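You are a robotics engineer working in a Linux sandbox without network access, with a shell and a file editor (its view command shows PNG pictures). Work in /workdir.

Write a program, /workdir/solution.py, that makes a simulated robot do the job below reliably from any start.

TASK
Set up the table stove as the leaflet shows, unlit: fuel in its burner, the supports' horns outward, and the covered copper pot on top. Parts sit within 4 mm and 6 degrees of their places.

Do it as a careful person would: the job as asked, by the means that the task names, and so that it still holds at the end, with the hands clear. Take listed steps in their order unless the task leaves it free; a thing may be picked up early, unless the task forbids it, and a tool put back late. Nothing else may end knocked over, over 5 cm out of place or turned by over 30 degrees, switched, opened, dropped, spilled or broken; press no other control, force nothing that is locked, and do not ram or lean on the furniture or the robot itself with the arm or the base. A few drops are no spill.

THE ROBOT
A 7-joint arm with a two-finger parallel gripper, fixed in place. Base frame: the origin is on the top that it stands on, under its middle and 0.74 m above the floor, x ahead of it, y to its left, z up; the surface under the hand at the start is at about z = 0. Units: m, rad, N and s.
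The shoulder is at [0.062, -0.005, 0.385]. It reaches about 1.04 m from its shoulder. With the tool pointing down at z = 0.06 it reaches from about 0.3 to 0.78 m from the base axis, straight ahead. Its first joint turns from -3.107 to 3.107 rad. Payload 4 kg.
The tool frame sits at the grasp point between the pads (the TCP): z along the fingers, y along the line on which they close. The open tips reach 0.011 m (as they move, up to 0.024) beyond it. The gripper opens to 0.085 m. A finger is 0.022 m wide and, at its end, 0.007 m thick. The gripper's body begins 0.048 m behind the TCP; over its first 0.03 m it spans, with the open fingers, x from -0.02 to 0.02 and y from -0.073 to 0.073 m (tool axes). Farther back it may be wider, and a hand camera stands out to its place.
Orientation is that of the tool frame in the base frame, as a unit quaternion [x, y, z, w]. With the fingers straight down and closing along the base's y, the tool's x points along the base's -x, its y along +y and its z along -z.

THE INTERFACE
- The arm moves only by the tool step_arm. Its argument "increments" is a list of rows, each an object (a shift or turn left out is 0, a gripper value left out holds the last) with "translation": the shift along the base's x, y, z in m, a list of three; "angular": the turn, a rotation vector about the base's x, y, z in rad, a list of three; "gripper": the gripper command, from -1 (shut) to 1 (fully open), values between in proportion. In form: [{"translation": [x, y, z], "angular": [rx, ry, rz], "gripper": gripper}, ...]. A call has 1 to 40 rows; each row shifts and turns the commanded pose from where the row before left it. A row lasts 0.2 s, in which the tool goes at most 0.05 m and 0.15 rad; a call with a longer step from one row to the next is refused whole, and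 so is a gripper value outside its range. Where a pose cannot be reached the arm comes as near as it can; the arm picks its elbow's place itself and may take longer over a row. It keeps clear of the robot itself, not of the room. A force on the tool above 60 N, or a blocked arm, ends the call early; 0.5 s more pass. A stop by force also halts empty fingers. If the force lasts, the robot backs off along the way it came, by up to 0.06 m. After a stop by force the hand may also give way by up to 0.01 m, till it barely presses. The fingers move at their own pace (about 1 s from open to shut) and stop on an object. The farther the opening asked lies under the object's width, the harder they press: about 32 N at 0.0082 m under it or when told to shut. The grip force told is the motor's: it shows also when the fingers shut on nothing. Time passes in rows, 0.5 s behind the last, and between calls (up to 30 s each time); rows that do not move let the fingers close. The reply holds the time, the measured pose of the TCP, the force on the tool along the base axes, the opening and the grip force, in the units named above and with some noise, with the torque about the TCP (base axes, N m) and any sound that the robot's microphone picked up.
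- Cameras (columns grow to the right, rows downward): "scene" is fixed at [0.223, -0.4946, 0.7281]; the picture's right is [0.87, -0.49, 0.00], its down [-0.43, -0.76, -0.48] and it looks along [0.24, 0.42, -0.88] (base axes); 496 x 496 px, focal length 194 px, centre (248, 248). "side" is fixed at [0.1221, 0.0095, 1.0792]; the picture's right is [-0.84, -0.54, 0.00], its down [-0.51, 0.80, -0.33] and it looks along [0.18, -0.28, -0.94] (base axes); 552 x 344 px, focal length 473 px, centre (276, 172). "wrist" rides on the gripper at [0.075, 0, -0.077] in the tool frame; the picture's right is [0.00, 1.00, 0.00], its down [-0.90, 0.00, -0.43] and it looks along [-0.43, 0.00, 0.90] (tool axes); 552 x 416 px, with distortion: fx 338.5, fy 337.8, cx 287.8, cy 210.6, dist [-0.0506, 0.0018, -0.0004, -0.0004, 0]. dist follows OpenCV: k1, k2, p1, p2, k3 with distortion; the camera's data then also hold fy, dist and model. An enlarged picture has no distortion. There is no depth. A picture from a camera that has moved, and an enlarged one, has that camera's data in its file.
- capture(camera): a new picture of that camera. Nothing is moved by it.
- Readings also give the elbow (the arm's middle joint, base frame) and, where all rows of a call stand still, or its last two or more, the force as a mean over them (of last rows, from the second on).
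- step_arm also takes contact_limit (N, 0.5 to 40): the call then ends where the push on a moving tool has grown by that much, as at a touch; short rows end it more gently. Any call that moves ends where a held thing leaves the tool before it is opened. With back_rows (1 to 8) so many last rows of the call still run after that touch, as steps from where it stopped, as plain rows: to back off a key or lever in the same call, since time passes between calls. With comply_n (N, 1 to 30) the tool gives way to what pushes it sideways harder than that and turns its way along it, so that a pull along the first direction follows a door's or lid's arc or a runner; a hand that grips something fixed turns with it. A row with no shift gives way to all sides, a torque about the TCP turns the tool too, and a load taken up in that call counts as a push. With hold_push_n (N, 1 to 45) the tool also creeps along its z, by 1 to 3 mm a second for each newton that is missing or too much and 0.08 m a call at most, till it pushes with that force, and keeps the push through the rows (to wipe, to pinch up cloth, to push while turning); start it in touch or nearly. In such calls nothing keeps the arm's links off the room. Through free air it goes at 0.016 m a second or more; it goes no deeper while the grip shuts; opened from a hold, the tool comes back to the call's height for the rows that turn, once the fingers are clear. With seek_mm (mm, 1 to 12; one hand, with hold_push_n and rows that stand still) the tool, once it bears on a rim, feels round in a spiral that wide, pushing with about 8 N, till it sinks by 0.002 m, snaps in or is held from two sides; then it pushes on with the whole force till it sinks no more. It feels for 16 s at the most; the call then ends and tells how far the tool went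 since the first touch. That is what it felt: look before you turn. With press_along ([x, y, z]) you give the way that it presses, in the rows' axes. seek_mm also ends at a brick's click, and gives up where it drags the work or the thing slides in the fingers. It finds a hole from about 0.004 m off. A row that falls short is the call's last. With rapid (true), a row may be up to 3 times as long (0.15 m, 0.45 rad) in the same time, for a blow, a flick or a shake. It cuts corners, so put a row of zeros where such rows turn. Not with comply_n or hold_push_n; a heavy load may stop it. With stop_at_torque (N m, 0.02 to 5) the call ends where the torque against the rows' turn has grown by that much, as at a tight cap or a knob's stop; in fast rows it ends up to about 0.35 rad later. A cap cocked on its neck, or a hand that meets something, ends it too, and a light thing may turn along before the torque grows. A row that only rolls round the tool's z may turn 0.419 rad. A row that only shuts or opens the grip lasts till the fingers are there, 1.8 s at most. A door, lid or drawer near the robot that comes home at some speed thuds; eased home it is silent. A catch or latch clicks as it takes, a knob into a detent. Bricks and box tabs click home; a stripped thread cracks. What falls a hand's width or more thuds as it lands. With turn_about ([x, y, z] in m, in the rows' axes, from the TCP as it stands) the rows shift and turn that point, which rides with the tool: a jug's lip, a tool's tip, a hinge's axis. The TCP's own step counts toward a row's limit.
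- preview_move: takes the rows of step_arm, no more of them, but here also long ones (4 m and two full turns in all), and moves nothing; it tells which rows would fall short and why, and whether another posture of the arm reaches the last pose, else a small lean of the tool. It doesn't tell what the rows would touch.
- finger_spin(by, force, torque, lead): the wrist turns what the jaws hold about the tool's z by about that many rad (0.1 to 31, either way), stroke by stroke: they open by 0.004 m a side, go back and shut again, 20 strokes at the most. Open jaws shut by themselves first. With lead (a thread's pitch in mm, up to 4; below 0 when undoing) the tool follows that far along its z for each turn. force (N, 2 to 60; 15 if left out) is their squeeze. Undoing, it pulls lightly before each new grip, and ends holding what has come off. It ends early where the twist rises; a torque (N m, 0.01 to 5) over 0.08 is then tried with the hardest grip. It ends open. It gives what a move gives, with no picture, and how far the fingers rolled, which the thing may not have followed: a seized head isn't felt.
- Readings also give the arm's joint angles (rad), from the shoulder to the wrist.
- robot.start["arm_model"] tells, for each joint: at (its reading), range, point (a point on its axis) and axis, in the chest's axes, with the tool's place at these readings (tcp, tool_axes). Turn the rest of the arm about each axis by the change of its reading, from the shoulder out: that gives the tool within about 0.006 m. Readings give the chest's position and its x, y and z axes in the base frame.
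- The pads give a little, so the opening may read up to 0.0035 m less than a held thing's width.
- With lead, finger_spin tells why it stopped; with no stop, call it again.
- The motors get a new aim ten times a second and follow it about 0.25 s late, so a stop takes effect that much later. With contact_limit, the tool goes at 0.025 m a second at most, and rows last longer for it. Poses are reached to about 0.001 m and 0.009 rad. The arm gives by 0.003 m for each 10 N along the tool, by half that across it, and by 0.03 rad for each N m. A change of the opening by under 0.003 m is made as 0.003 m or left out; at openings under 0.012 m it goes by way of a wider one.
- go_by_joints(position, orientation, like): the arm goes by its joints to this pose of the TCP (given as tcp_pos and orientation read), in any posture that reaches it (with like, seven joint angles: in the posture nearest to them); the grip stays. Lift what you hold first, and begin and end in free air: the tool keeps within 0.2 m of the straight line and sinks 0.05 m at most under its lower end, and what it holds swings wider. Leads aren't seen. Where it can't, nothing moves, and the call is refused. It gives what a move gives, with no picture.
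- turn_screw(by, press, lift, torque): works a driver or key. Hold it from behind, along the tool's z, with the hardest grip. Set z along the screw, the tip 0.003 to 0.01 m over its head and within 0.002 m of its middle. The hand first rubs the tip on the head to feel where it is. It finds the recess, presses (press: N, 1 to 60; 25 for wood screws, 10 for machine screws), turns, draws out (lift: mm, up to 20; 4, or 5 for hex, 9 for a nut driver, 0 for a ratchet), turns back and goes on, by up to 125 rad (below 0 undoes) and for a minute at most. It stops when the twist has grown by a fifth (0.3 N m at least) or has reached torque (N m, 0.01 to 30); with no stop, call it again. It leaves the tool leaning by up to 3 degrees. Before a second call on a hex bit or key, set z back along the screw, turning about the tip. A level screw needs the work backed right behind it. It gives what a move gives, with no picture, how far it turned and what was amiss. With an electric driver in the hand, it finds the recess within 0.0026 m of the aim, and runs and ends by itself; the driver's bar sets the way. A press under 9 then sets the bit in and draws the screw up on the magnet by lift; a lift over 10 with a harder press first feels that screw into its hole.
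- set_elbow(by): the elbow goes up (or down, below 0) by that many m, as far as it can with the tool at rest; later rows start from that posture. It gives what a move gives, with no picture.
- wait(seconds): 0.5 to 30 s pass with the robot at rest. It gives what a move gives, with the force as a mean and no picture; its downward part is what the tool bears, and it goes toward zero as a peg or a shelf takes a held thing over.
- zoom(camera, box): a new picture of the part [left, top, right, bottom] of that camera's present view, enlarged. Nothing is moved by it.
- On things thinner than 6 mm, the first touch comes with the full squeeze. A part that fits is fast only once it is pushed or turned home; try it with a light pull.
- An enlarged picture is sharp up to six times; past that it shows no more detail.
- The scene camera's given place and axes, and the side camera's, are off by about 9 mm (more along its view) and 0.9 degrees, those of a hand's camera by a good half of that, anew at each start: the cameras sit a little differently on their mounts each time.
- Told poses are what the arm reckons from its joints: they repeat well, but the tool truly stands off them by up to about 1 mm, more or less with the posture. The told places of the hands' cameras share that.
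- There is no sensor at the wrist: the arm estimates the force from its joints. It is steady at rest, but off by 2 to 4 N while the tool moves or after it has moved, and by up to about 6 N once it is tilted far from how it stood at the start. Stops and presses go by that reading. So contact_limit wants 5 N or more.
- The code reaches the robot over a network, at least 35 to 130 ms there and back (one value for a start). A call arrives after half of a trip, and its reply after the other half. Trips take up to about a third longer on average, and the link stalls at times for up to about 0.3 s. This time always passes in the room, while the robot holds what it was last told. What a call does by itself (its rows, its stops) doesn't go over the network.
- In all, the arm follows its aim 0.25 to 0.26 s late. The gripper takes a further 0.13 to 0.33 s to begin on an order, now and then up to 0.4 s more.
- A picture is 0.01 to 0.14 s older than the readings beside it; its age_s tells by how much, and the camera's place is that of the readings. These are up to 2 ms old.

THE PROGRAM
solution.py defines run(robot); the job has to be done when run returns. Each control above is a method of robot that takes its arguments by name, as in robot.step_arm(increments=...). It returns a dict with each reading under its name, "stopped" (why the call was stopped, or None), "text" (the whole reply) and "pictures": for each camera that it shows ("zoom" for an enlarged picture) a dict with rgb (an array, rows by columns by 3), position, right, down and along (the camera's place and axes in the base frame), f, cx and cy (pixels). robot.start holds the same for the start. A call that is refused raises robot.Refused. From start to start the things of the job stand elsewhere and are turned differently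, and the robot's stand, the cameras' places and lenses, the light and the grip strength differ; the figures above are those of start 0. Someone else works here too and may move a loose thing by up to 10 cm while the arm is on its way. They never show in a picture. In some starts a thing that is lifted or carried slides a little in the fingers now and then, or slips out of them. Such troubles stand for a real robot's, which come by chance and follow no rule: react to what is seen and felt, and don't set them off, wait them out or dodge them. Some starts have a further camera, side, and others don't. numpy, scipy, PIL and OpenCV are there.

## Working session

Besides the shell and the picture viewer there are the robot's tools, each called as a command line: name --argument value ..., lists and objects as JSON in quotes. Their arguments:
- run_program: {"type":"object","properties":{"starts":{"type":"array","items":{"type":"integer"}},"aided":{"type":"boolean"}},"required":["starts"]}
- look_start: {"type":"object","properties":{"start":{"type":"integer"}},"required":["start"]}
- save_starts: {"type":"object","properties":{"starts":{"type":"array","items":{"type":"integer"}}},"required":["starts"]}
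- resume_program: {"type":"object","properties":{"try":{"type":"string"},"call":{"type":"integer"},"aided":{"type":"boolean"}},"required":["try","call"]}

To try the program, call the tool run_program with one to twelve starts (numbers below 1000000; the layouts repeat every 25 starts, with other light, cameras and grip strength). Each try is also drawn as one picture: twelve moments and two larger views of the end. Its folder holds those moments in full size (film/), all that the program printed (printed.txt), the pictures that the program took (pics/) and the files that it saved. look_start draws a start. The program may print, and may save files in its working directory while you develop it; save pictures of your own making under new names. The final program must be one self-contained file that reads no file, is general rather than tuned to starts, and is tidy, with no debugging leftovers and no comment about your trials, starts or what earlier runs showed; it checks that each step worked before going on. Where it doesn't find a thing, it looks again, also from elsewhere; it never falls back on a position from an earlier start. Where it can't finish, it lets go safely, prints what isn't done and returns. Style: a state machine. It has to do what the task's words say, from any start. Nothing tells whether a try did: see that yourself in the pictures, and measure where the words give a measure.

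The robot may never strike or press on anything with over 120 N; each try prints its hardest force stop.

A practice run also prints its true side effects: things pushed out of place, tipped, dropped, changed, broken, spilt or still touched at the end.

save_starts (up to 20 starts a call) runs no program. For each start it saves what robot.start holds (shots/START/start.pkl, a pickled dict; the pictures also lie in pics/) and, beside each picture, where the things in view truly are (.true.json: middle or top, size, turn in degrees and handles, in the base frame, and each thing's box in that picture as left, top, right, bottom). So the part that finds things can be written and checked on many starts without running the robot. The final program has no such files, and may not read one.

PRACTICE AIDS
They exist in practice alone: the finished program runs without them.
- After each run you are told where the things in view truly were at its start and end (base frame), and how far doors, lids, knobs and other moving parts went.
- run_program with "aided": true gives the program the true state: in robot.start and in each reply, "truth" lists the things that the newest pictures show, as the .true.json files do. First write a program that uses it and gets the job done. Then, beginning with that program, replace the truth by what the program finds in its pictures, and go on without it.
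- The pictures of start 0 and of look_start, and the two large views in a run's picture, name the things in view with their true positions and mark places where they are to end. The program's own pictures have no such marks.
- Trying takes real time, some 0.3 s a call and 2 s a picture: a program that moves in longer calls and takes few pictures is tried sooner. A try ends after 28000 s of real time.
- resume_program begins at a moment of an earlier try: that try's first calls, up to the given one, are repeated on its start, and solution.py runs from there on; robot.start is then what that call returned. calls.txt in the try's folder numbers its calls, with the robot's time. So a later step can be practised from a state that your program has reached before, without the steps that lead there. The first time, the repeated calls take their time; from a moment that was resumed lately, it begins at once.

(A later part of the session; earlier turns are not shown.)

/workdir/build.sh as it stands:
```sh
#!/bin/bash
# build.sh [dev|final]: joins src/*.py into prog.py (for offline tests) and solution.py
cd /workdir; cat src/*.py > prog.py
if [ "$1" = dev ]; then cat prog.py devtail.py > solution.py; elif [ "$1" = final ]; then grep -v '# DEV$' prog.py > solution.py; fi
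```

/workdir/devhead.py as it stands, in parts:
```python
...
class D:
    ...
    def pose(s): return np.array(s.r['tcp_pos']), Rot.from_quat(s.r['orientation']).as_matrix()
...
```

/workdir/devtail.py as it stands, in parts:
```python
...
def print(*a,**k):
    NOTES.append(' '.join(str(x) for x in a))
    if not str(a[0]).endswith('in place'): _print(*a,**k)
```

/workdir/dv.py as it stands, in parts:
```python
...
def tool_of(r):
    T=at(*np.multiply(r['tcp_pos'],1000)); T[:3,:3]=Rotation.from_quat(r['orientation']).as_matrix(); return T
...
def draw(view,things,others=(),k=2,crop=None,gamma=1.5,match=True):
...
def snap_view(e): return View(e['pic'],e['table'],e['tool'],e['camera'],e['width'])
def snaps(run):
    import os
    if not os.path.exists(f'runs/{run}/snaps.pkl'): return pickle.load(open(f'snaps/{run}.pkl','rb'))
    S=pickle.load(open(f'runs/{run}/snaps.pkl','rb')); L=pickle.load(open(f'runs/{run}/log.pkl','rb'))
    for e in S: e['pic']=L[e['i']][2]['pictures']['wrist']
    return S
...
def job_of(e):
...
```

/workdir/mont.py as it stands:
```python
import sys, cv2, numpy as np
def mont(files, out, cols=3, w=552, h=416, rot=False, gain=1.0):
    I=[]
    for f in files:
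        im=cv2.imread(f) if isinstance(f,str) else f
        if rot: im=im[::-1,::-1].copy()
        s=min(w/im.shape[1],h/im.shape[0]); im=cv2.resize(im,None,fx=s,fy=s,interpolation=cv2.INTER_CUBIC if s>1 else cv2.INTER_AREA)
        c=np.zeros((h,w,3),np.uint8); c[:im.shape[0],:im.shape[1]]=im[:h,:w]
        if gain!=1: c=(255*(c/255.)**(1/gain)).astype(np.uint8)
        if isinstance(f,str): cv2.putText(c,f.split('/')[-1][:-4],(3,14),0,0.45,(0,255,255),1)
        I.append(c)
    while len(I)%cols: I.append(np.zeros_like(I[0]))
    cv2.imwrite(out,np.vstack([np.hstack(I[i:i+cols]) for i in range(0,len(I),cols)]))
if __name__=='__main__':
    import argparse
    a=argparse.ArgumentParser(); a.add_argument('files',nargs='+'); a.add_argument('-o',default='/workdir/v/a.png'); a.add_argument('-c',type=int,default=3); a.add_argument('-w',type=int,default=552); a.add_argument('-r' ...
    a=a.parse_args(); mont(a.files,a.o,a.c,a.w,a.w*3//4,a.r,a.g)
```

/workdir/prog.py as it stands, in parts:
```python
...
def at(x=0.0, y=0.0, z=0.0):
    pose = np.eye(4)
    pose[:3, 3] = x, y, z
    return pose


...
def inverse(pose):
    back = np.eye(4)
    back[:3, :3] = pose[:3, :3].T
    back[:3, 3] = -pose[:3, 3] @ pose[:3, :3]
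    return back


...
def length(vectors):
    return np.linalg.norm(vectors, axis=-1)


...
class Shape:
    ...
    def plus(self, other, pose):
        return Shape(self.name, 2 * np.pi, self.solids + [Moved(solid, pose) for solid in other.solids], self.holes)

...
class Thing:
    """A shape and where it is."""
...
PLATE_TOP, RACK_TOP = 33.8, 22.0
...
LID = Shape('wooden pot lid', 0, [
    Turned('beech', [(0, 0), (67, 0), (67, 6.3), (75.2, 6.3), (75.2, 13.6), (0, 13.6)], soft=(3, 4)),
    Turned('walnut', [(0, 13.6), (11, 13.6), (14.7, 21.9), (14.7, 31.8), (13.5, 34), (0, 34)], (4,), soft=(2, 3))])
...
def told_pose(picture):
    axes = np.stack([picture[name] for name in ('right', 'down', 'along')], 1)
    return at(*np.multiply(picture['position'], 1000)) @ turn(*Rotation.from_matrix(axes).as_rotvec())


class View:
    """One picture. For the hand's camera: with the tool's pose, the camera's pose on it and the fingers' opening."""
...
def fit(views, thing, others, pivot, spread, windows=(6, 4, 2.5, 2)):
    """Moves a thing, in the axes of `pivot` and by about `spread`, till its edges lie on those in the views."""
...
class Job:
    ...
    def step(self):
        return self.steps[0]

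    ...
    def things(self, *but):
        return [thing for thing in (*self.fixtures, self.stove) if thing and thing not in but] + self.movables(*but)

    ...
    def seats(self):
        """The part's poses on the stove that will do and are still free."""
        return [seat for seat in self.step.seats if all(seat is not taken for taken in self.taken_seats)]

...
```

View /workdir/v/a.png

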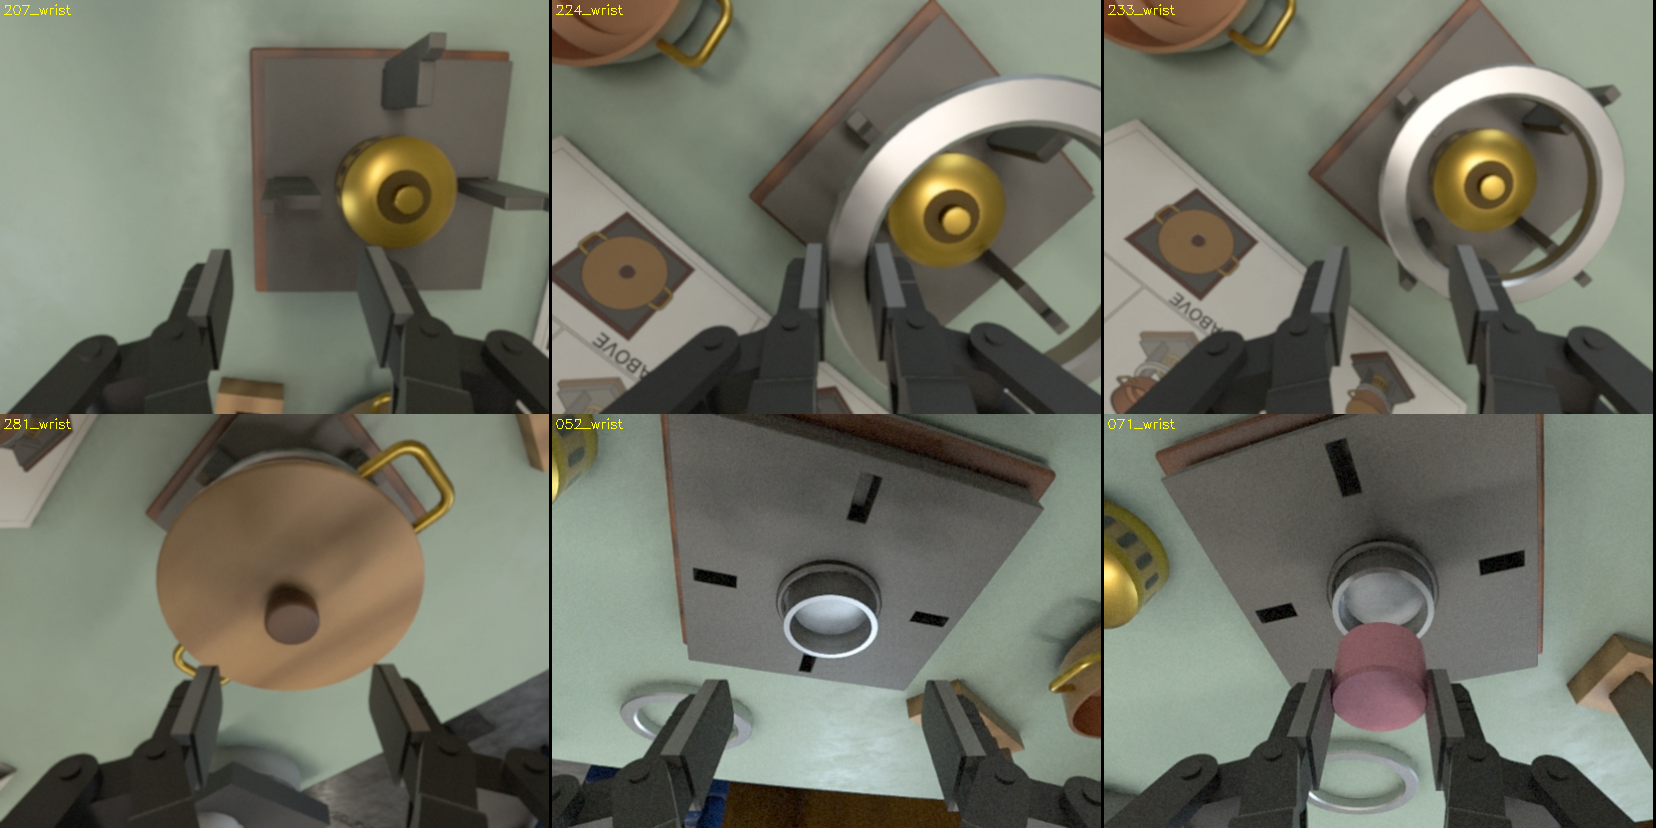

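run_program --starts '[523,524,525,526,527,528,529,530,531,532,533,534]'

```text
start 523: the program ran to its end; ended at 366 s after 251 calls; force stops 0; side effects: none; picture: runs/025_start523/film.png
truly, at the start (base frame, m): stove base middle [0.478, 0.242, 0.021], turned -5.0 degrees; fuel cup middle [0.449, 0.056, 0.012], turned -84.0 degrees; fuel block middle [0.318, 0.159, 0.014], turned -81.0 degrees; flame spreader middle [0.304, 0.283, 0.026], turned -167.0 degrees; pot support middle [0.636, 0.132, 0.05], turned 60.0 degrees; pot support middle [0.673, 0.111, 0.05], turned 60.0 degrees; pot support middle [0.709, 0.09, 0.05], turned 60.0 degrees; pot support middle [0.746, 0.069, 0.05], turned 60.0 degrees; trivet ring middle [0.171, 0.21, 0.007], turned -3.0 degrees; copper pot middle [0.715, 0.301, 0.028], turned 7.0 degrees; wooden pot lid middle [0.12, 0.431, 0.017], turned 37.0 degrees; support holder middle [0.691, 0.1, 0.011], turned -30.0 degrees
truly, at the end (base frame, m): stove base middle [0.478, 0.242, 0.021], turned -5.0 degrees; fuel cup middle [0.478, 0.243, 0.046], turned -59.0 degrees; fuel block middle [0.478, 0.242, 0.057], turned -116.0 degrees; flame spreader middle [0.478, 0.242, 0.06], turned -156.0 degrees; pot support middle [0.484, 0.307, 0.062], turned 85.0 degrees; pot support middle [0.544, 0.237, 0.062], turned -4.0 degrees; pot support middle [0.413, 0.247, 0.062], turned 175.0 degrees; pot support middle [0.472, 0.176, 0.062], turned -95.0 degrees; trivet ring middle [0.479, 0.241, 0.103], turned -53.0 degrees; copper pot middle [0.479, 0.242, 0.129], turned -5.0 degrees; wooden pot lid middle [0.478, 0.242, 0.167], turned 48.0 degrees; leaflet middle [0.51, 0.523, 0.133], turned 0.0 degrees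; support holder middle [0.69, 0.1, 0.011], turned -30.0 degrees
fuel cup: in place
fuel block: in place
flame spreader: in place
pot support: in place
pot support: in place
pot support: in place
pot support: in place
trivet ring: in place
copper pot: in place
wooden pot lid: in place
The stove is set up.

start 524: the program ran to its end; ended at 388 s after 249 calls; force stops 0; side effects: none; picture: runs/025_start524/film.png
truly, at the start (base frame, m): stove base middle [0.47, 0.255, 0.021], turned 0.0 degrees; fuel cup middle [0.313, 0.178, 0.012], turned 57.0 degrees; fuel block middle [0.36, 0.086, 0.014], turned 155.0 degrees; flame spreader middle [0.308, 0.364, 0.026], turned 13.0 degrees; pot support middle [0.679, 0.144, 0.05], turned 103.0 degrees; pot support middle [0.72, 0.153, 0.05], turned 103.0 degrees; pot support middle [0.761, 0.163, 0.05], turned 103.0 degrees; pot support middle [0.802, 0.172, 0.05], turned 103.0 degrees; trivet ring middle [0.174, 0.236, 0.007], turned 1.0 degrees; copper pot middle [0.706, 0.317, 0.028], turned 10.0 degrees; wooden pot lid middle [0.125, 0.454, 0.017], turned -41.0 degrees; support holder middle [0.74, 0.157, 0.011], turned 13.0 degrees
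truly, at the end (base frame, m): stove base middle [0.47, 0.255, 0.021], turned 0.0 degrees; fuel cup middle [0.47, 0.255, 0.046], turned 12.0 degrees; fuel block middle [0.47, 0.255, 0.057], turned -145.0 degrees; flame spreader middle [0.47, 0.256, 0.06], turned 13.0 degrees; pot support middle [0.471, 0.322, 0.062], turned 90.0 degrees; pot support middle [0.405, 0.255, 0.062], turned 180.0 degrees; pot support middle [0.536, 0.255, 0.062], turned 0.0 degrees; pot support middle [0.47, 0.189, 0.062], turned -90.0 degrees; trivet ring middle [0.47, 0.255, 0.103], turned 61.0 degrees; copper pot middle [0.47, 0.255, 0.129], turned 0.0 degrees; wooden pot lid middle [0.47, 0.254, 0.167], turned -101.0 degrees; leaflet middle [0.51, 0.524, 0.133], turned 0.0 degrees; support holder middle [0.74, 0.157, 0.011], turned 13.0 degrees
fuel cup: in place
fuel block: in place
flame spreader: in place
pot support: in place
pot support: in place
pot support: in place
pot support: in place
trivet ring: in place
copper pot: in place
wooden pot lid: in place
The stove is set up.

start 525: the program ran to its end; ended at 402 s after 268 calls; force stops 0; side effects: none; picture: runs/025_start525/film.png
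truly, at the start (base frame, m): stove base middle [0.262, -0.324, 0.021], turned 180.0 degrees; fuel cup middle [0.425, -0.298, 0.012], turned -129.0 degrees; fuel block middle [0.36, -0.076, 0.014], turned 29.0 degrees; flame spreader middle [0.432, -0.4, 0.026], turned -178.0 degrees; pot support middle [0.086, -0.239, 0.05], turned -92.0 degrees; pot support middle [0.044, -0.238, 0.05], turned -92.0 degrees; pot support middle [0.002, -0.236, 0.05], turned -92.0 degrees; pot support middle [-0.04, -0.234, 0.05], turned -92.0 degrees; trivet ring middle [0.53, -0.152, 0.007], turned 161.0 degrees; copper pot middle [0.021, -0.362, 0.028], turned -178.0 degrees; wooden pot lid middle [0.595, -0.418, 0.017], turned 5.0 degrees; leaflet middle [0.27, -0.563, 0.133], turned 179.0 degrees; support holder middle [0.023, -0.236, 0.011], turned 178.0 degrees
truly, at the end (base frame, m): stove base middle [0.262, -0.324, 0.021], turned 180.0 degrees; fuel cup middle [0.262, -0.325, 0.046], turned -130.0 degrees; fuel block middle [0.262, -0.325, 0.057], turned -47.0 degrees; flame spreader middle [0.261, -0.325, 0.06], turned -178.0 degrees; pot support middle [0.196, -0.324, 0.062], turned 180.0 degrees; pot support middle [0.262, -0.391, 0.062], turned -90.0 degrees; trivet ring middle [0.261, -0.326, 0.103], turned 145.0 degrees; copper pot middle [0.261, -0.326, 0.129], turned -179.0 degrees; wooden pot lid middle [0.262, -0.324, 0.167], turned -37.0 degrees; leaflet middle [0.27, -0.563, 0.133], turned 179.0 degrees; support holder middle [0.023, -0.236, 0.011], turned 178.0 degrees
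fuel cup: in place
fuel block: in place
flame spreader: in place
pot support: in place
pot support: in place
pot support: in place
pot support: in place
trivet ring: in place
copper pot: in place
pick: the wooden pot lid has slipped
wooden pot lid: in place
The stove is set up.

start 526: the program ran to its end; ended at 379 s after 269 calls; force stops 0; side effects: none; picture: runs/025_start526/film.png
truly, at the start (base frame, m): stove base middle [0.36, -0.348, 0.021], turned 0.0 degrees; fuel cup middle [0.205, -0.122, 0.012], turned -94.0 degrees; fuel block middle [0.318, -0.094, 0.014], turned 125.0 degrees; flame spreader middle [0.512, -0.417, 0.026], turned -180.0 degrees; pot support middle [0.188, -0.225, 0.05], turned -81.0 degrees; pot support middle [0.146, -0.231, 0.05], turned -81.0 degrees; pot support middle [0.105, -0.237, 0.05], turned -81.0 degrees; pot support middle [0.063, -0.244, 0.05], turned -81.0 degrees; trivet ring middle [0.65, -0.216, 0.007], turned 176.0 degrees; copper pot middle [0.145, -0.365, 0.028], turned 180.0 degrees; wooden pot lid middle [0.726, -0.508, 0.017], turned -146.0 degrees; leaflet middle [0.337, -0.567, 0.133], turned 180.0 degrees; support holder middle [0.125, -0.233, 0.011], turned -171.0 degrees
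truly, at the end (base frame, m): stove base middle [0.36, -0.348, 0.021], turned 0.0 degrees; fuel cup middle [0.361, -0.348, 0.046], turned -163.0 degrees; fuel block middle [0.361, -0.349, 0.057], turned 47.0 degrees; flame spreader middle [0.36, -0.349, 0.06], turned 180.0 degrees; pot support middle [0.36, -0.283, 0.062], turned 90.0 degrees; pot support middle [0.36, -0.414, 0.062], turned -91.0 degrees; pot support middle [0.294, -0.347, 0.062], turned 179.0 degrees; pot support middle [0.426, -0.349, 0.062], turned -1.0 degrees; trivet ring middle [0.36, -0.348, 0.103], turned 176.0 degrees; copper pot middle [0.36, -0.349, 0.129], turned -179.0 degrees; wooden pot lid middle [0.36, -0.348, 0.167], turned -117.0 degrees; leaflet middle [0.337, -0.567, 0.133], turned 180.0 degrees; support holder middle [0.125, -0.233, 0.011], turned -171.0 degrees
fuel cup: in place
pick: the fuel block is not between the fingers
fuel block: in place
flame spreader: in place
pot support: in place
pot support: in place
pot support: in place
pot support: in place
trivet ring: in place
copper pot: in place
wooden pot lid: in place
The stove is set up.

start 527: the program ran to its end; ended at 397 s after 251 calls; force stops 0; side effects: none; picture: runs/025_start527/film.png
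truly, at the start (base frame, m): stove base middle [0.494, -0.082, 0.021], turned -35.0 degrees; fuel cup middle [0.389, -0.247, 0.012], turned -166.0 degrees; fuel block middle [0.254, -0.243, 0.014], turned -93.0 degrees; flame spreader middle [0.446, 0.184, 0.026], turned -9.0 degrees; pot support middle [0.535, -0.304, 0.05], turned 59.0 degrees; pot support middle [0.571, -0.326, 0.05], turned 59.0 degrees; pot support middle [0.607, -0.348, 0.05], turned 59.0 degrees; pot support middle [0.643, -0.37, 0.05], turned 59.0 degrees; trivet ring middle [0.296, 0.027, 0.007], turned -39.0 degrees; copper pot middle [0.717, -0.244, 0.028], turned -38.0 degrees; wooden pot lid middle [0.221, 0.237, 0.017], turned 21.0 degrees; support holder middle [0.589, -0.338, 0.011], turned -31.0 degrees; leaflet middle [0.76, 0.046, 0.133], turned -46.0 degrees
truly, at the end (base frame, m): stove base middle [0.494, -0.082, 0.021], turned -35.0 degrees; fuel cup middle [0.493, -0.083, 0.046], turned -171.0 degrees; fuel block middle [0.494, -0.083, 0.057], turned -128.0 degrees; flame spreader middle [0.494, -0.082, 0.06], turned -59.0 degrees; pot support middle [0.532, -0.028, 0.062], turned 55.0 degrees; pot support middle [0.548, -0.121, 0.062], turned -34.0 degrees; pot support middle [0.439, -0.043, 0.062], turned 144.0 degrees; pot support middle [0.455, -0.136, 0.062], turned -126.0 degrees; trivet ring middle [0.494, -0.082, 0.103], turned 16.0 degrees; copper pot middle [0.493, -0.084, 0.129], turned -36.0 degrees; wooden pot lid middle [0.494, -0.083, 0.167], turned 31.0 degrees; leaflet middle [0.76, 0.046, 0.133], turned -46.0 degrees; support holder middle [0.588, -0.338, 0.011], turned -31.0 degrees
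fuel cup: in place
fuel block: in place
flame spreader: in place
pot support: in place
pot support: in place
pot support: in place
pot support: in place
trivet ring: in place
copper pot: in place
wooden pot lid: in place
The stove is set up.

start 528: the program ran to its end; ended at 355 s after 250 calls; force stops 0; side effects: none; picture: runs/025_start528/film.png
truly, at the start (base frame, m): stove base middle [0.316, -0.442, 0.021], turned -77.0 degrees; fuel cup middle [0.133, -0.423, 0.012], turned -123.0 degrees; fuel block middle [0.068, -0.328, 0.014], turned 112.0 degrees; flame spreader middle [0.393, -0.272, 0.026], turned -102.0 degrees; pot support middle [0.076, -0.544, 0.05], turned 31.0 degrees; pot support middle [0.098, -0.58, 0.05], turned 31.0 degrees; pot support middle [0.119, -0.616, 0.05], turned 31.0 degrees; pot support middle [0.141, -0.652, 0.05], turned 31.0 degrees; trivet ring middle [0.256, -0.163, 0.007], turned -87.0 degrees; copper pot middle [0.364, -0.732, 0.028], turned 101.0 degrees; wooden pot lid middle [0.544, -0.07, 0.017], turned -54.0 degrees; leaflet middle [0.574, -0.46, 0.133], turned -90.0 degrees
truly, at the end (base frame, m): stove base middle [0.316, -0.442, 0.021], turned -77.0 degrees; fuel cup middle [0.316, -0.444, 0.046], turned -125.0 degrees; fuel block middle [0.316, -0.443, 0.057], turned 80.0 degrees; flame spreader middle [0.317, -0.443, 0.06], turned -120.0 degrees; pot support middle [0.302, -0.378, 0.062], turned 103.0 degrees; pot support middle [0.38, -0.428, 0.062], turned 13.0 degrees; pot support middle [0.33, -0.507, 0.062], turned -77.0 degrees; pot support middle [0.251, -0.458, 0.062], turned -167.0 degrees; trivet ring middle [0.315, -0.443, 0.103], turned 180.0 degrees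; copper pot middle [0.315, -0.444, 0.129], turned 102.0 degrees; wooden pot lid middle [0.317, -0.443, 0.167], turned -147.0 degrees; leaflet middle [0.574, -0.46, 0.133], turned -90.0 degrees; support holder middle [0.108, -0.598, 0.011], turned -59.0 degrees
fuel cup: in place
fuel block: in place
flame spreader: in place
pot support: in place
pot support: in place
pot support: in place
pot support: in place
trivet ring: in place
copper pot: in place
wooden pot lid: in place
The stove is set up.

start 529: the program ran to its end; ended at 394 s after 257 calls; force stops 0; side effects: none; picture: runs/025_start529/film.png
truly, at the start (base frame, m): stove base middle [0.375, 0.339, 0.021], turned 13.0 degrees; fuel cup middle [0.22, 0.104, 0.012], turned -173.0 degrees; fuel block middle [-0.012, 0.438, 0.014], turned 159.0 degrees; flame spreader middle [0.374, 0.081, 0.026], turned -60.0 degrees; pot support middle [0.652, 0.223, 0.05], turned 89.0 degrees; pot support middle [0.694, 0.222, 0.05], turned 89.0 degrees; pot support middle [0.736, 0.222, 0.05], turned 89.0 degrees; pot support middle [0.778, 0.221, 0.05], turned 89.0 degrees; trivet ring middle [0.146, 0.267, 0.007], turned 13.0 degrees; copper pot middle [0.691, 0.363, 0.028], turned -9.0 degrees; wooden pot lid middle [0.159, 0.457, 0.017], turned 92.0 degrees; leaflet middle [0.46, 0.574, 0.133], turned 0.0 degrees
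truly, at the end (base frame, m): stove base middle [0.375, 0.339, 0.021], turned 13.0 degrees; fuel cup middle [0.376, 0.338, 0.046], turned 125.0 degrees; fuel block middle [0.376, 0.339, 0.057], turned 171.0 degrees; flame spreader middle [0.375, 0.338, 0.06], turned -62.0 degrees; pot support middle [0.36, 0.403, 0.062], turned 103.0 degrees; pot support middle [0.439, 0.353, 0.062], turned 14.0 degrees; pot support middle [0.311, 0.324, 0.062], turned -166.0 degrees; pot support middle [0.39, 0.274, 0.062], turned -77.0 degrees; trivet ring middle [0.375, 0.339, 0.103], turned -34.0 degrees; copper pot middle [0.374, 0.34, 0.129], turned 13.0 degrees; wooden pot lid middle [0.375, 0.338, 0.167], turned 45.0 degrees; leaflet middle [0.46, 0.574, 0.133], turned 0.0 degrees
fuel cup: in place
fuel block: in place
flame spreader: in place
pot support: in place
pot support: in place
pot support: in place
pot support: in place
trivet ring: in place
copper pot: in place
wooden pot lid: in place
The stove is set up.

start 530: the program ran to its end; ended at 422 s after 284 calls; force stops 0; side effects: none; picture: runs/025_start530/film.png
truly, at the start (base frame, m): stove base middle [0.342, -0.139, 0.021], turned -89.0 degrees; fuel cup middle [0.183, 0.026, 0.012], turned -26.0 degrees; fuel block middle [0.205, -0.207, 0.014], turned -27.0 degrees; flame spreader middle [0.376, 0.021, 0.026], turned 17.0 degrees; pot support middle [0.238, -0.309, 0.05], turned -19.0 degrees; pot support middle [0.224, -0.349, 0.05], turned -19.0 degrees; pot support middle [0.211, -0.389, 0.05], turned -19.0 degrees; pot support middle [0.197, -0.429, 0.05], turned -19.0 degrees; trivet ring middle [0.239, 0.162, 0.007], turned -85.0 degrees; copper pot middle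 [0.381, -0.41, 0.028], turned -94.0 degrees; wooden pot lid middle [0.432, 0.278, 0.017], turned 65.0 degrees; leaflet middle [0.574, -0.16, 0.133], turned -90.0 degrees
truly, at the end (base frame, m): stove base middle [0.342, -0.139, 0.021], turned -89.0 degrees; fuel cup middle [0.342, -0.138, 0.046], turned -10.0 degrees; fuel block middle [0.342, -0.138, 0.057], turned -40.0 degrees; flame spreader middle [0.342, -0.138, 0.06], turned -12.0 degrees; pot support middle [0.408, -0.137, 0.062], turned 2.0 degrees; pot support middle [0.34, -0.073, 0.062], turned 91.0 degrees; pot support middle [0.343, -0.205, 0.062], turned -89.0 degrees; pot support middle [0.276, -0.14, 0.062], turned -179.0 degrees; trivet ring middle [0.342, -0.139, 0.103], turned -69.0 degrees; copper pot middle [0.342, -0.14, 0.129], turned -89.0 degrees; wooden pot lid middle [0.342, -0.138, 0.167], turned 34.0 degrees; leaflet middle [0.574, -0.16, 0.133], turned -90.0 degrees; support holder middle [0.216, -0.368, 0.011], turned -109.0 degrees
fuel cup: in place
fuel block: in place
flame spreader: in place
pot support: in place
pot support: in place
pot support: in place
pot support: in place
trivet ring: in place
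copper pot: in place
pick: stopped in row 4: the held thing left the tool; the commanded pose is now the measured one
place: the wooden pot lid has slipped
wooden pot lid: in place
The stove is set up.

start 531: the program ran to its end; ended at 381 s after 268 calls; force stops 0; side effects: none; picture: runs/025_start531/film.png
truly, at the start (base frame, m): stove base middle [0.394, 0.075, 0.021], turned -35.0 degrees; fuel cup middle [0.248, 0.167, 0.012], turned 51.0 degrees; fuel block middle [0.255, 0.27, 0.014], turned 140.0 degrees; flame spreader middle [0.184, 0.033, 0.026], turned 65.0 degrees; pot support middle [0.463, -0.164, 0.05], turned 25.0 degrees; pot support middle [0.481, -0.202, 0.05], turned 25.0 degrees; pot support middle [0.499, -0.24, 0.05], turned 25.0 degrees; pot support middle [0.517, -0.278, 0.05], turned 25.0 degrees; trivet ring middle [0.115, 0.282, 0.007], turned -43.0 degrees; copper pot middle [0.597, -0.071, 0.028], turned -47.0 degrees; wooden pot lid middle [0.267, 0.513, 0.017], turned -163.0 degrees; support holder middle [0.489, -0.222, 0.011], turned -65.0 degrees; leaflet middle [0.608, 0.187, 0.133], turned -45.0 degrees
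truly, at the end (base frame, m): stove base middle [0.394, 0.075, 0.021], turned -35.0 degrees; fuel cup middle [0.395, 0.075, 0.046], turned 61.0 degrees; fuel block middle [0.396, 0.075, 0.057], turned 150.0 degrees; flame spreader middle [0.395, 0.075, 0.06], turned 104.0 degrees; pot support middle [0.431, 0.129, 0.062], turned 55.0 degrees; pot support middle [0.34, 0.113, 0.062], turned 146.0 degrees; pot support middle [0.448, 0.038, 0.062], turned -35.0 degrees; pot support middle [0.357, 0.021, 0.062], turned -125.0 degrees; trivet ring middle [0.396, 0.075, 0.103], turned -63.0 degrees; copper pot middle [0.395, 0.074, 0.129], turned -35.0 degrees; wooden pot lid middle [0.396, 0.072, 0.167], turned 177.0 degrees; leaflet middle [0.608, 0.187, 0.133], turned -45.0 degrees; support holder middle [0.489, -0.222, 0.011], turned -65.0 degrees
fuel cup: in place
fuel block: in place
flame spreader: in place
pot support: in place
pot support: in place
pot support: in place
pot support: in place
trivet ring: in place
copper pot: in place
place: the wooden pot lid has shifted in the fingers
place: the wooden pot lid stops 8 mm short
place: the wooden pot lid has shifted in the fingers
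wooden pot lid: in place
The stove is set up.

start 532: the program ran to its end; ended at 409 s after 274 calls; force stops 0; side effects: none; picture: runs/025_start532/film.png
truly, at the start (base frame, m): stove base middle [0.453, 0.121, 0.021], turned -95.0 degrees; fuel cup middle [0.236, 0.126, 0.012], turned 143.0 degrees; fuel block middle [0.403, 0.274, 0.014], turned 61.0 degrees; flame spreader middle [0.312, 0.487, 0.026], turned 7.0 degrees; pot support middle [0.603, 0.08, 0.05], turned 105.0 degrees; pot support middle [0.644, 0.091, 0.05], turned 105.0 degrees; pot support middle [0.684, 0.102, 0.05], turned 105.0 degrees; pot support middle [0.725, 0.113, 0.05], turned 105.0 degrees; trivet ring middle [0.217, 0.274, 0.007], turned -2.0 degrees; copper pot middle [0.696, 0.312, 0.028], turned 6.0 degrees; wooden pot lid middle [0.145, 0.548, 0.017], turned -166.0 degrees; leaflet middle [0.596, 0.536, 0.133], turned 2.0 degrees
truly, at the end (base frame, m): stove base middle [0.453, 0.121, 0.021], turned -95.0 degrees; fuel cup middle [0.452, 0.121, 0.046], turned 78.0 degrees; fuel block middle [0.453, 0.121, 0.057], turned 55.0 degrees; flame spreader middle [0.452, 0.121, 0.06], turned -1.0 degrees; pot support middle [0.458, 0.187, 0.062], turned 85.0 degrees; pot support middle [0.519, 0.115, 0.062], turned -5.0 degrees; pot support middle [0.387, 0.127, 0.062], turned 175.0 degrees; pot support middle [0.447, 0.056, 0.062], turned -95.0 degrees; trivet ring middle [0.453, 0.122, 0.103], turned -52.0 degrees; copper pot middle [0.453, 0.122, 0.129], turned -5.0 degrees; wooden pot lid middle [0.452, 0.122, 0.167], turned -171.0 degrees; support holder middle [0.664, 0.095, 0.011], turned 15.0 degrees
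pick: the fuel cup is not between the fingers
pick: the fuel cup is not where it was
fuel cup: in place
fuel block: in place
flame spreader: in place
pot support: in place
pot support: in place
place: the pot support has shifted in the fingers
pot support: in place
place: the pot support has shifted in the fingers
pot support: in place
trivet ring: in place
copper pot: in place
wooden pot lid: in place
The stove is set up.

start 533: the program ran to its end; ended at 404 s after 269 calls; force stops 0; side effects: none; picture: runs/025_start533/film.png
truly, at the start (base frame, m): stove base middle [0.43, 0.349, 0.021], turned -3.0 degrees; fuel cup middle [0.377, 0.177, 0.012], turned -83.0 degrees; fuel block middle [0.228, 0.336, 0.014], turned 19.0 degrees; flame spreader middle [0.193, 0.445, 0.026], turned -123.0 degrees; pot support middle [0.585, 0.132, 0.05], turned 119.0 degrees; pot support middle [0.621, 0.153, 0.05], turned 119.0 degrees; pot support middle [0.658, 0.173, 0.05], turned 119.0 degrees; pot support middle [0.694, 0.194, 0.05], turned 119.0 degrees; trivet ring middle [0.163, 0.221, 0.007], turned -1.0 degrees; copper pot middle [0.682, 0.367, 0.028], turned -7.0 degrees; wooden pot lid middle [0.034, 0.468, 0.017], turned 98.0 degrees; support holder middle [0.64, 0.162, 0.011], turned 29.0 degrees
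truly, at the end (base frame, m): stove base middle [0.43, 0.349, 0.021], turned -3.0 degrees; fuel cup middle [0.43, 0.349, 0.046], turned -41.0 degrees; fuel block middle [0.43, 0.349, 0.057], turned 16.0 degrees; flame spreader middle [0.43, 0.349, 0.06], turned -178.0 degrees; pot support middle [0.434, 0.415, 0.062], turned 87.0 degrees; pot support middle [0.496, 0.345, 0.062], turned -3.0 degrees; trivet ring middle [0.43, 0.349, 0.103], turned -79.0 degrees; copper pot middle [0.429, 0.348, 0.129], turned -2.0 degrees; wooden pot lid middle [0.431, 0.348, 0.167], turned -12.0 degrees; leaflet middle [0.5, 0.567, 0.133], turned 0.0 degrees; support holder middle [0.64, 0.162, 0.011], turned 29.0 degrees
fuel cup: in place
fuel block: in place
flame spreader: in place
pot support: in place
pot support: in place
place: the pot support has slipped
pot support: in place
pot support: in place
trivet ring: in place
copper pot: in place
wooden pot lid: in place
The stove is set up.

start 534: the program ran to its end; ended at 402 s after 282 calls; force stops 0; side effects: none; picture: runs/025_start534/film.png
truly, at the start (base frame, m): stove base middle [0.301, -0.144, 0.021], turned 176.0 degrees; fuel cup middle [0.245, 0.048, 0.012], turned -151.0 degrees; fuel block middle [0.375, 0.008, 0.014], turned 72.0 degrees; flame spreader middle [0.354, 0.102, 0.026], turned -92.0 degrees; pot support middle [0.122, -0.241, 0.05], turned -32.0 degrees; pot support middle [0.1, -0.277, 0.05], turned -32.0 degrees; pot support middle [0.078, -0.313, 0.05], turned -32.0 degrees; pot support middle [0.055, -0.348, 0.05], turned -32.0 degrees; trivet ring middle [0.226, 0.201, 0.007], turned -86.0 degrees; copper pot middle [0.344, -0.478, 0.028], turned -117.0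 degrees; wooden pot lid middle [0.513, 0.212, 0.017], turned 140.0 degrees; support holder middle [0.088, -0.294, 0.011], turned -122.0 degrees; leaflet middle [0.574, -0.16, 0.133], turned -90.0 degrees
truly, at the end (base frame, m): stove base middle [0.301, -0.144, 0.021], turned 176.0 degrees; fuel cup middle [0.302, -0.145, 0.046], turned -141.0 degrees; fuel block middle [0.302, -0.145, 0.057], turned 53.0 degrees; flame spreader middle [0.302, -0.144, 0.06], turned -125.0 degrees; pot support middle [0.367, -0.149, 0.062], turned -4.0 degrees; pot support middle [0.296, -0.211, 0.062], turned -94.0 degrees; pot support middle [0.235, -0.14, 0.062], turned 176.0 degrees; trivet ring middle [0.301, -0.145, 0.103], turned -151.0 degrees; copper pot middle [0.302, -0.145, 0.129], turned -95.0 degrees; wooden pot lid middle [0.302, -0.144, 0.167], turned 31.0 degrees; leaflet middle [0.574, -0.16, 0.133], turned -90.0 degrees; support holder middle [0.088, -0.294, 0.011], turned -122.0 degrees
pick: the fuel cup is not between the fingers
fuel cup: in place
fuel block: in place
flame spreader: in place
pot support: in place
pot support: in place
pot support: in place
pot support: in place
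place: the trivet ring has slipped
place: the trivet ring has shifted in the fingers
trivet ring: in place
copper pot: in place
wooden pot lid: in place
The stove is set up.
```

```bash
cd /workdir && cp solution.py final_025.py && rm -rf src_025 && cp -r src src_025 && ./build.sh dev
```

```text
(no output)
```

run_program --starts '[531,530]' --aided true

```text
start 531: the program ran to its end; ended at 358 s after 255 calls; force stops 0; side effects: none; picture: runs/026_start531/film.png
truly, at the start (base frame, m): stove base middle [0.394, 0.075, 0.021], turned -35.0 degrees; fuel cup middle [0.248, 0.167, 0.012], turned 51.0 degrees; fuel block middle [0.255, 0.27, 0.014], turned 140.0 degrees; flame spreader middle [0.184, 0.033, 0.026], turned 65.0 degrees; pot support middle [0.463, -0.164, 0.05], turned 25.0 degrees; pot support middle [0.481, -0.202, 0.05], turned 25.0 degrees; pot support middle [0.499, -0.24, 0.05], turned 25.0 degrees; pot support middle [0.517, -0.278, 0.05], turned 25.0 degrees; trivet ring middle [0.115, 0.282, 0.007], turned -43.0 degrees; copper pot middle [0.597, -0.071, 0.028], turned -47.0 degrees; wooden pot lid middle [0.267, 0.513, 0.017], turned -163.0 degrees; support holder middle [0.489, -0.222, 0.011], turned -65.0 degrees; leaflet middle [0.608, 0.187, 0.133], turned -45.0 degrees
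truly, at the end (base frame, m): stove base middle [0.394, 0.075, 0.021], turned -35.0 degrees; fuel cup middle [0.395, 0.076, 0.046], turned 60.0 degrees; fuel block middle [0.395, 0.075, 0.057], turned 150.0 degrees; flame spreader middle [0.395, 0.076, 0.06], turned 104.0 degrees; pot support middle [0.432, 0.13, 0.062], turned 55.0 degrees; pot support middle [0.341, 0.113, 0.062], turned 145.0 degrees; pot support middle [0.448, 0.037, 0.062], turned -35.0 degrees; pot support middle [0.357, 0.021, 0.062], turned -125.0 degrees; trivet ring middle [0.396, 0.076, 0.103], turned -63.0 degrees; copper pot middle [0.396, 0.075, 0.129], turned -35.0 degrees; wooden pot lid middle [0.395, 0.074, 0.167], turned 87.0 degrees; leaflet middle [0.608, 0.187, 0.133], turned -45.0 degrees; support holder middle [0.489, -0.221, 0.011], turned -65.0 degrees
camera [2.0, 7.9, -1.6, 0.5, -0.3, -0.1] found 7
The stove is set up.
calls 256 t 358.3 wall 437

start 530: the program ran to its end; ended at 360 s after 249 calls; force stops 0; side effects: none; picture: runs/026_start530/film.png
truly, at the start (base frame, m): stove base middle [0.342, -0.139, 0.021], turned -89.0 degrees; fuel cup middle [0.183, 0.026, 0.012], turned -26.0 degrees; fuel block middle [0.205, -0.207, 0.014], turned -27.0 degrees; flame spreader middle [0.376, 0.021, 0.026], turned 17.0 degrees; pot support middle [0.238, -0.309, 0.05], turned -19.0 degrees; pot support middle [0.224, -0.349, 0.05], turned -19.0 degrees; pot support middle [0.211, -0.389, 0.05], turned -19.0 degrees; pot support middle [0.197, -0.429, 0.05], turned -19.0 degrees; trivet ring middle [0.239, 0.162, 0.007], turned -85.0 degrees; copper pot middle [0.381, -0.41, 0.028], turned -94.0 degrees; wooden pot lid middle [0.432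, 0.278, 0.017], turned 65.0 degrees; leaflet middle [0.574, -0.16, 0.133], turned -90.0 degrees
truly, at the end (base frame, m): stove base middle [0.342, -0.139, 0.021], turned -89.0 degrees; fuel cup middle [0.342, -0.139, 0.046], turned -10.0 degrees; fuel block middle [0.342, -0.138, 0.057], turned -41.0 degrees; flame spreader middle [0.342, -0.139, 0.06], turned -12.0 degrees; pot support middle [0.408, -0.138, 0.062], turned 2.0 degrees; pot support middle [0.341, -0.072, 0.062], turned 91.0 degrees; pot support middle [0.343, -0.204, 0.062], turned -89.0 degrees; pot support middle [0.276, -0.139, 0.062], turned -178.0 degrees; trivet ring middle [0.342, -0.139, 0.103], turned -114.0 degrees; copper pot middle [0.342, -0.138, 0.129], turned -89.0 degrees; wooden pot lid middle [0.343, -0.138, 0.167], turned -54.0 degrees; leaflet middle [0.574, -0.16, 0.133], turned -90.0 degrees; support holder middle [0.216, -0.369, 0.011], turned -109.0 degrees
camera [-2.1, 3.4, -6.3, 0.2, -0.6, 0.1] found 7
place: the pot support has shifted in the fingers
The stove is set up.
calls 250 t 360.0 wall 434
```

```bash
cd /workdir && ./build.sh && cat > t_531.py <<'E'
from dv import *
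import json,glob
from PIL import Image
R='runs/025_start531/pics/'
F=sorted(glob.glob(R+'*_wrist.png'))
def pic(f):
    j=json.load(open(f[:-4]+'.json')); j['rgb']=np.array(Image.open(f).convert('RGB')); return j
P=[pic(f) for f in F]
S=snaps('026_start531'); L=pickle.load(open('runs/026_start531/log.pkl','rb'))
told=inverse(tool_of(L[0][2]))@told_pose(L[0][2]['pictures']['wrist'])
e=S[-1]; cam=e['camera']; j=job_of(e)
def view(p,w): return View(p,e['table'],told_pose(p)@inverse(told),cam,w)
print([k for k in P[-1] if k!='rgb'], F[-1])
def estimates(v,stove,shape,seat,rest):
    both=Thing(stove.shape.plus(shape,seat),stove.pose)
    fit([v],both,rest,both.pose@at(z=PLATE_TOP),[2,2,1,.004,.004,.01])
    oth=[Thing(stove.shape,both.pose),*rest]
    seen=fit([v],Thing(shape,both.pose@seat),oth,both.pose@seat,[2,2,.5,.02,.02,.03])
    alone=fit([v],Thing(stove.shape,stove.pose),[seen,*rest],stove.pose@at(z=PLATE_TOP),[2,2,1,.004,.004,.01])
    tight=fit([v],Thing(stove.shape,stove.pose),[seen,*rest],stove.pose@at(z=PLATE_TOP),[.7,.7,.5,.002,.002,.004])
    return [ (seen.pose-s@seat)[:2,3] for s in (both.pose,stove.pose,alone.pose,tight.pose)],seen
if __name__=='__main__':
    v=view(P[-1],56); E,seen=estimates(v,j.stove,LID,at(z=150),[]); print(np.array(E), seen.middle, j.stove.middle)
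    cv2.imwrite('v/a.png',draw(v,[seen],[j.stove],k=2))
    v=snap_view(e); E,seen=estimates(v,j.stove,LID,at(z=150),[]); print(np.array(E), seen.middle)
    for t in L[-1][2]['truth']:
        if t['name'] in('stove base','wooden pot lid','copper pot'): print(t['name'],t['centre'])
E
rm -f v/a.png; python t_531.py
```

```text
['position', 'right', 'down', 'along', 'f', 'cx', 'cy', 'fy', 'dist', 'model', 'age_s'] runs/025_start531/pics/303_wrist.png
[[ 0.17 -2.42]
 [-0.45 -3.77]
 [-0.85 -3.79]
 [-0.64 -3.76]] [394.62  71.57 167.43] [395.01  75.39  78.5 ]
[[ 0.03 -0.11]
 [ 1.14 -0.06]
 [ 0.58 -0.61]
 [ 0.67 -0.55]] [396.05  75.31 168.02]
stove base [0.394, 0.075, 0.021]
copper pot [0.396, 0.075, 0.129]
wooden pot lid [0.395, 0.074, 0.167]
```

View /workdir/v/a.png

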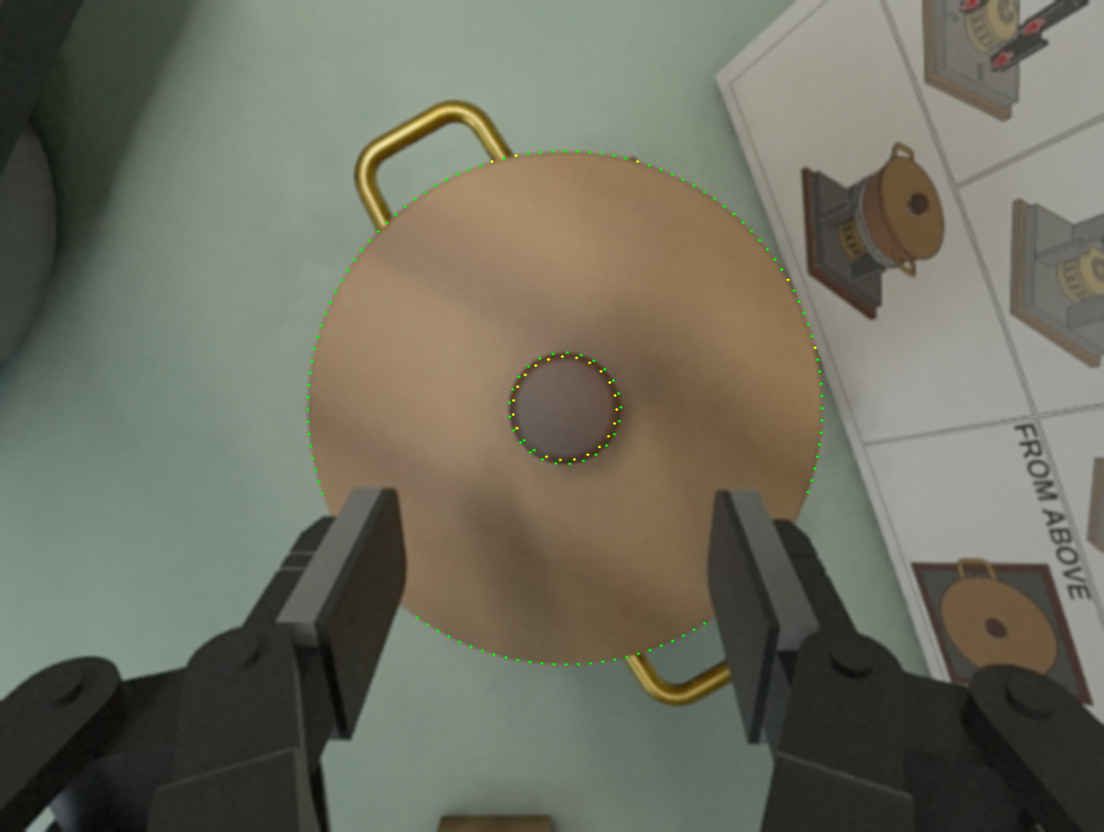

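```bash
cd /workdir && cat > t_chk2.py <<'E'
from dv import *
import glob,os,collections
from multiprocessing import Pool
def one(run):
    out=[]
    for e in snaps(run):
        if e['state']!='check': continue
        j=job_of(e); v=snap_view(e); shape=j.step.shape; stove=j.stove; rest=j.things(stove)
        seat=inverse(stove.pose)@e['part']
        both=Thing(stove.shape.plus(shape,seat),stove.pose)
        fit([v],both,rest,both.pose@at(z=PLATE_TOP),[2,2,1,.004,.004,.01])
        oth=[Thing(stove.shape,both.pose),*rest]
        seen=fit([v],Thing(shape,both.pose@seat),oth,both.pose@seat,[2,2,.5,.02,.02,.03])
        alone=fit([v],Thing(stove.shape,stove.pose),[seen,*rest],stove.pose@at(z=PLATE_TOP),[2,2,1,.004,.004,.01])
        tight=fit([v],Thing(stove.shape,stove.pose),[seen,*rest],stove.pose@at(z=PLATE_TOP),[1,1,.5,.002,.002,.005])
        nominal=min(j.seats(),key=lambda s:length((s-seat)[:3,3]))
        out.append((run,e['i'],shape.name,[(seen.pose-s@nominal)[:3,3] for s in (both.pose,stove.pose,alone.pose,tight.pose)]))
    return out
if __name__=='__main__':
    runs=[os.path.basename(r) for r in sorted(glob.glob('runs/021*')+glob.glob('runs/023*')) if '021_start333' not in r]
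    R=sum(Pool(2).map(one,runs),[]); pickle.dump(R,open('chk2.pkl','wb'))
    by=collections.defaultdict(list)
    for r in R: by[r[2]].append(length(np.array(r[3])))
    for k,q in by.items(): print('%-15s'%k,len(q),'median',np.median(q,0),'max',np.max(q,0))
    T={333:(1,0,1,2),348:(1,1,1,0),400:(1,-1,0,-1),401:(1,-2,0,-1),402:(-1,-1,-1,0),403:(0,-1,0,0),404:(-1,-2,0,-1),405:(1,0,0,1),406:(1,-1,0,0),407:(1,2,1,1),409:(0,0,1,-1),410:(-1,0,-1,1)}
    for name,k in (('copper pot',0),('wooden pot lid',2)):
        E=[np.array(r[3])[:,:2]-T[int(r[0][9:])][k:k+2] for r in R if r[0][:3]=='023' and r[2]==name]
        print(name,'rms error against the truth',np.sqrt((np.array(E)**2).sum(-1).mean(0)))
E
time python t_chk2.py
```

```text
fuel cup        23 median [0.37 0.81 0.55 0.5 ] max [1.11 2.2  1.18 1.16]
fuel block      23 median [0.49 0.84 0.56 0.58] max [1.1  2.25 1.1  1.15]
flame spreader  23 median [0.54 0.83 0.68 0.67] max [1.1  1.84 1.21 1.25]
pot support     92 median [0.37 0.78 0.41 0.43] max [0.96 2.26 0.98 0.99]
trivet ring     23 median [0.36 0.95 0.85 0.9 ] max [1.77 2.23 1.73 1.78]
copper pot      23 median [0.27 1.17 1.13 1.17] max [0.92 2.21 1.68 1.68]
wooden pot lid  23 median [0.19 1.15 1.06 1.01] max [1.34 2.49 2.31 2.35]
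copper pot rms error against the truth [1.28 1.17 1.01 1.  ]
wooden pot lid rms error against the truth [1.15 0.79 0.9  0.82]
real	1m21.026s
user	2m26.130s
sys	0m6.255s
```

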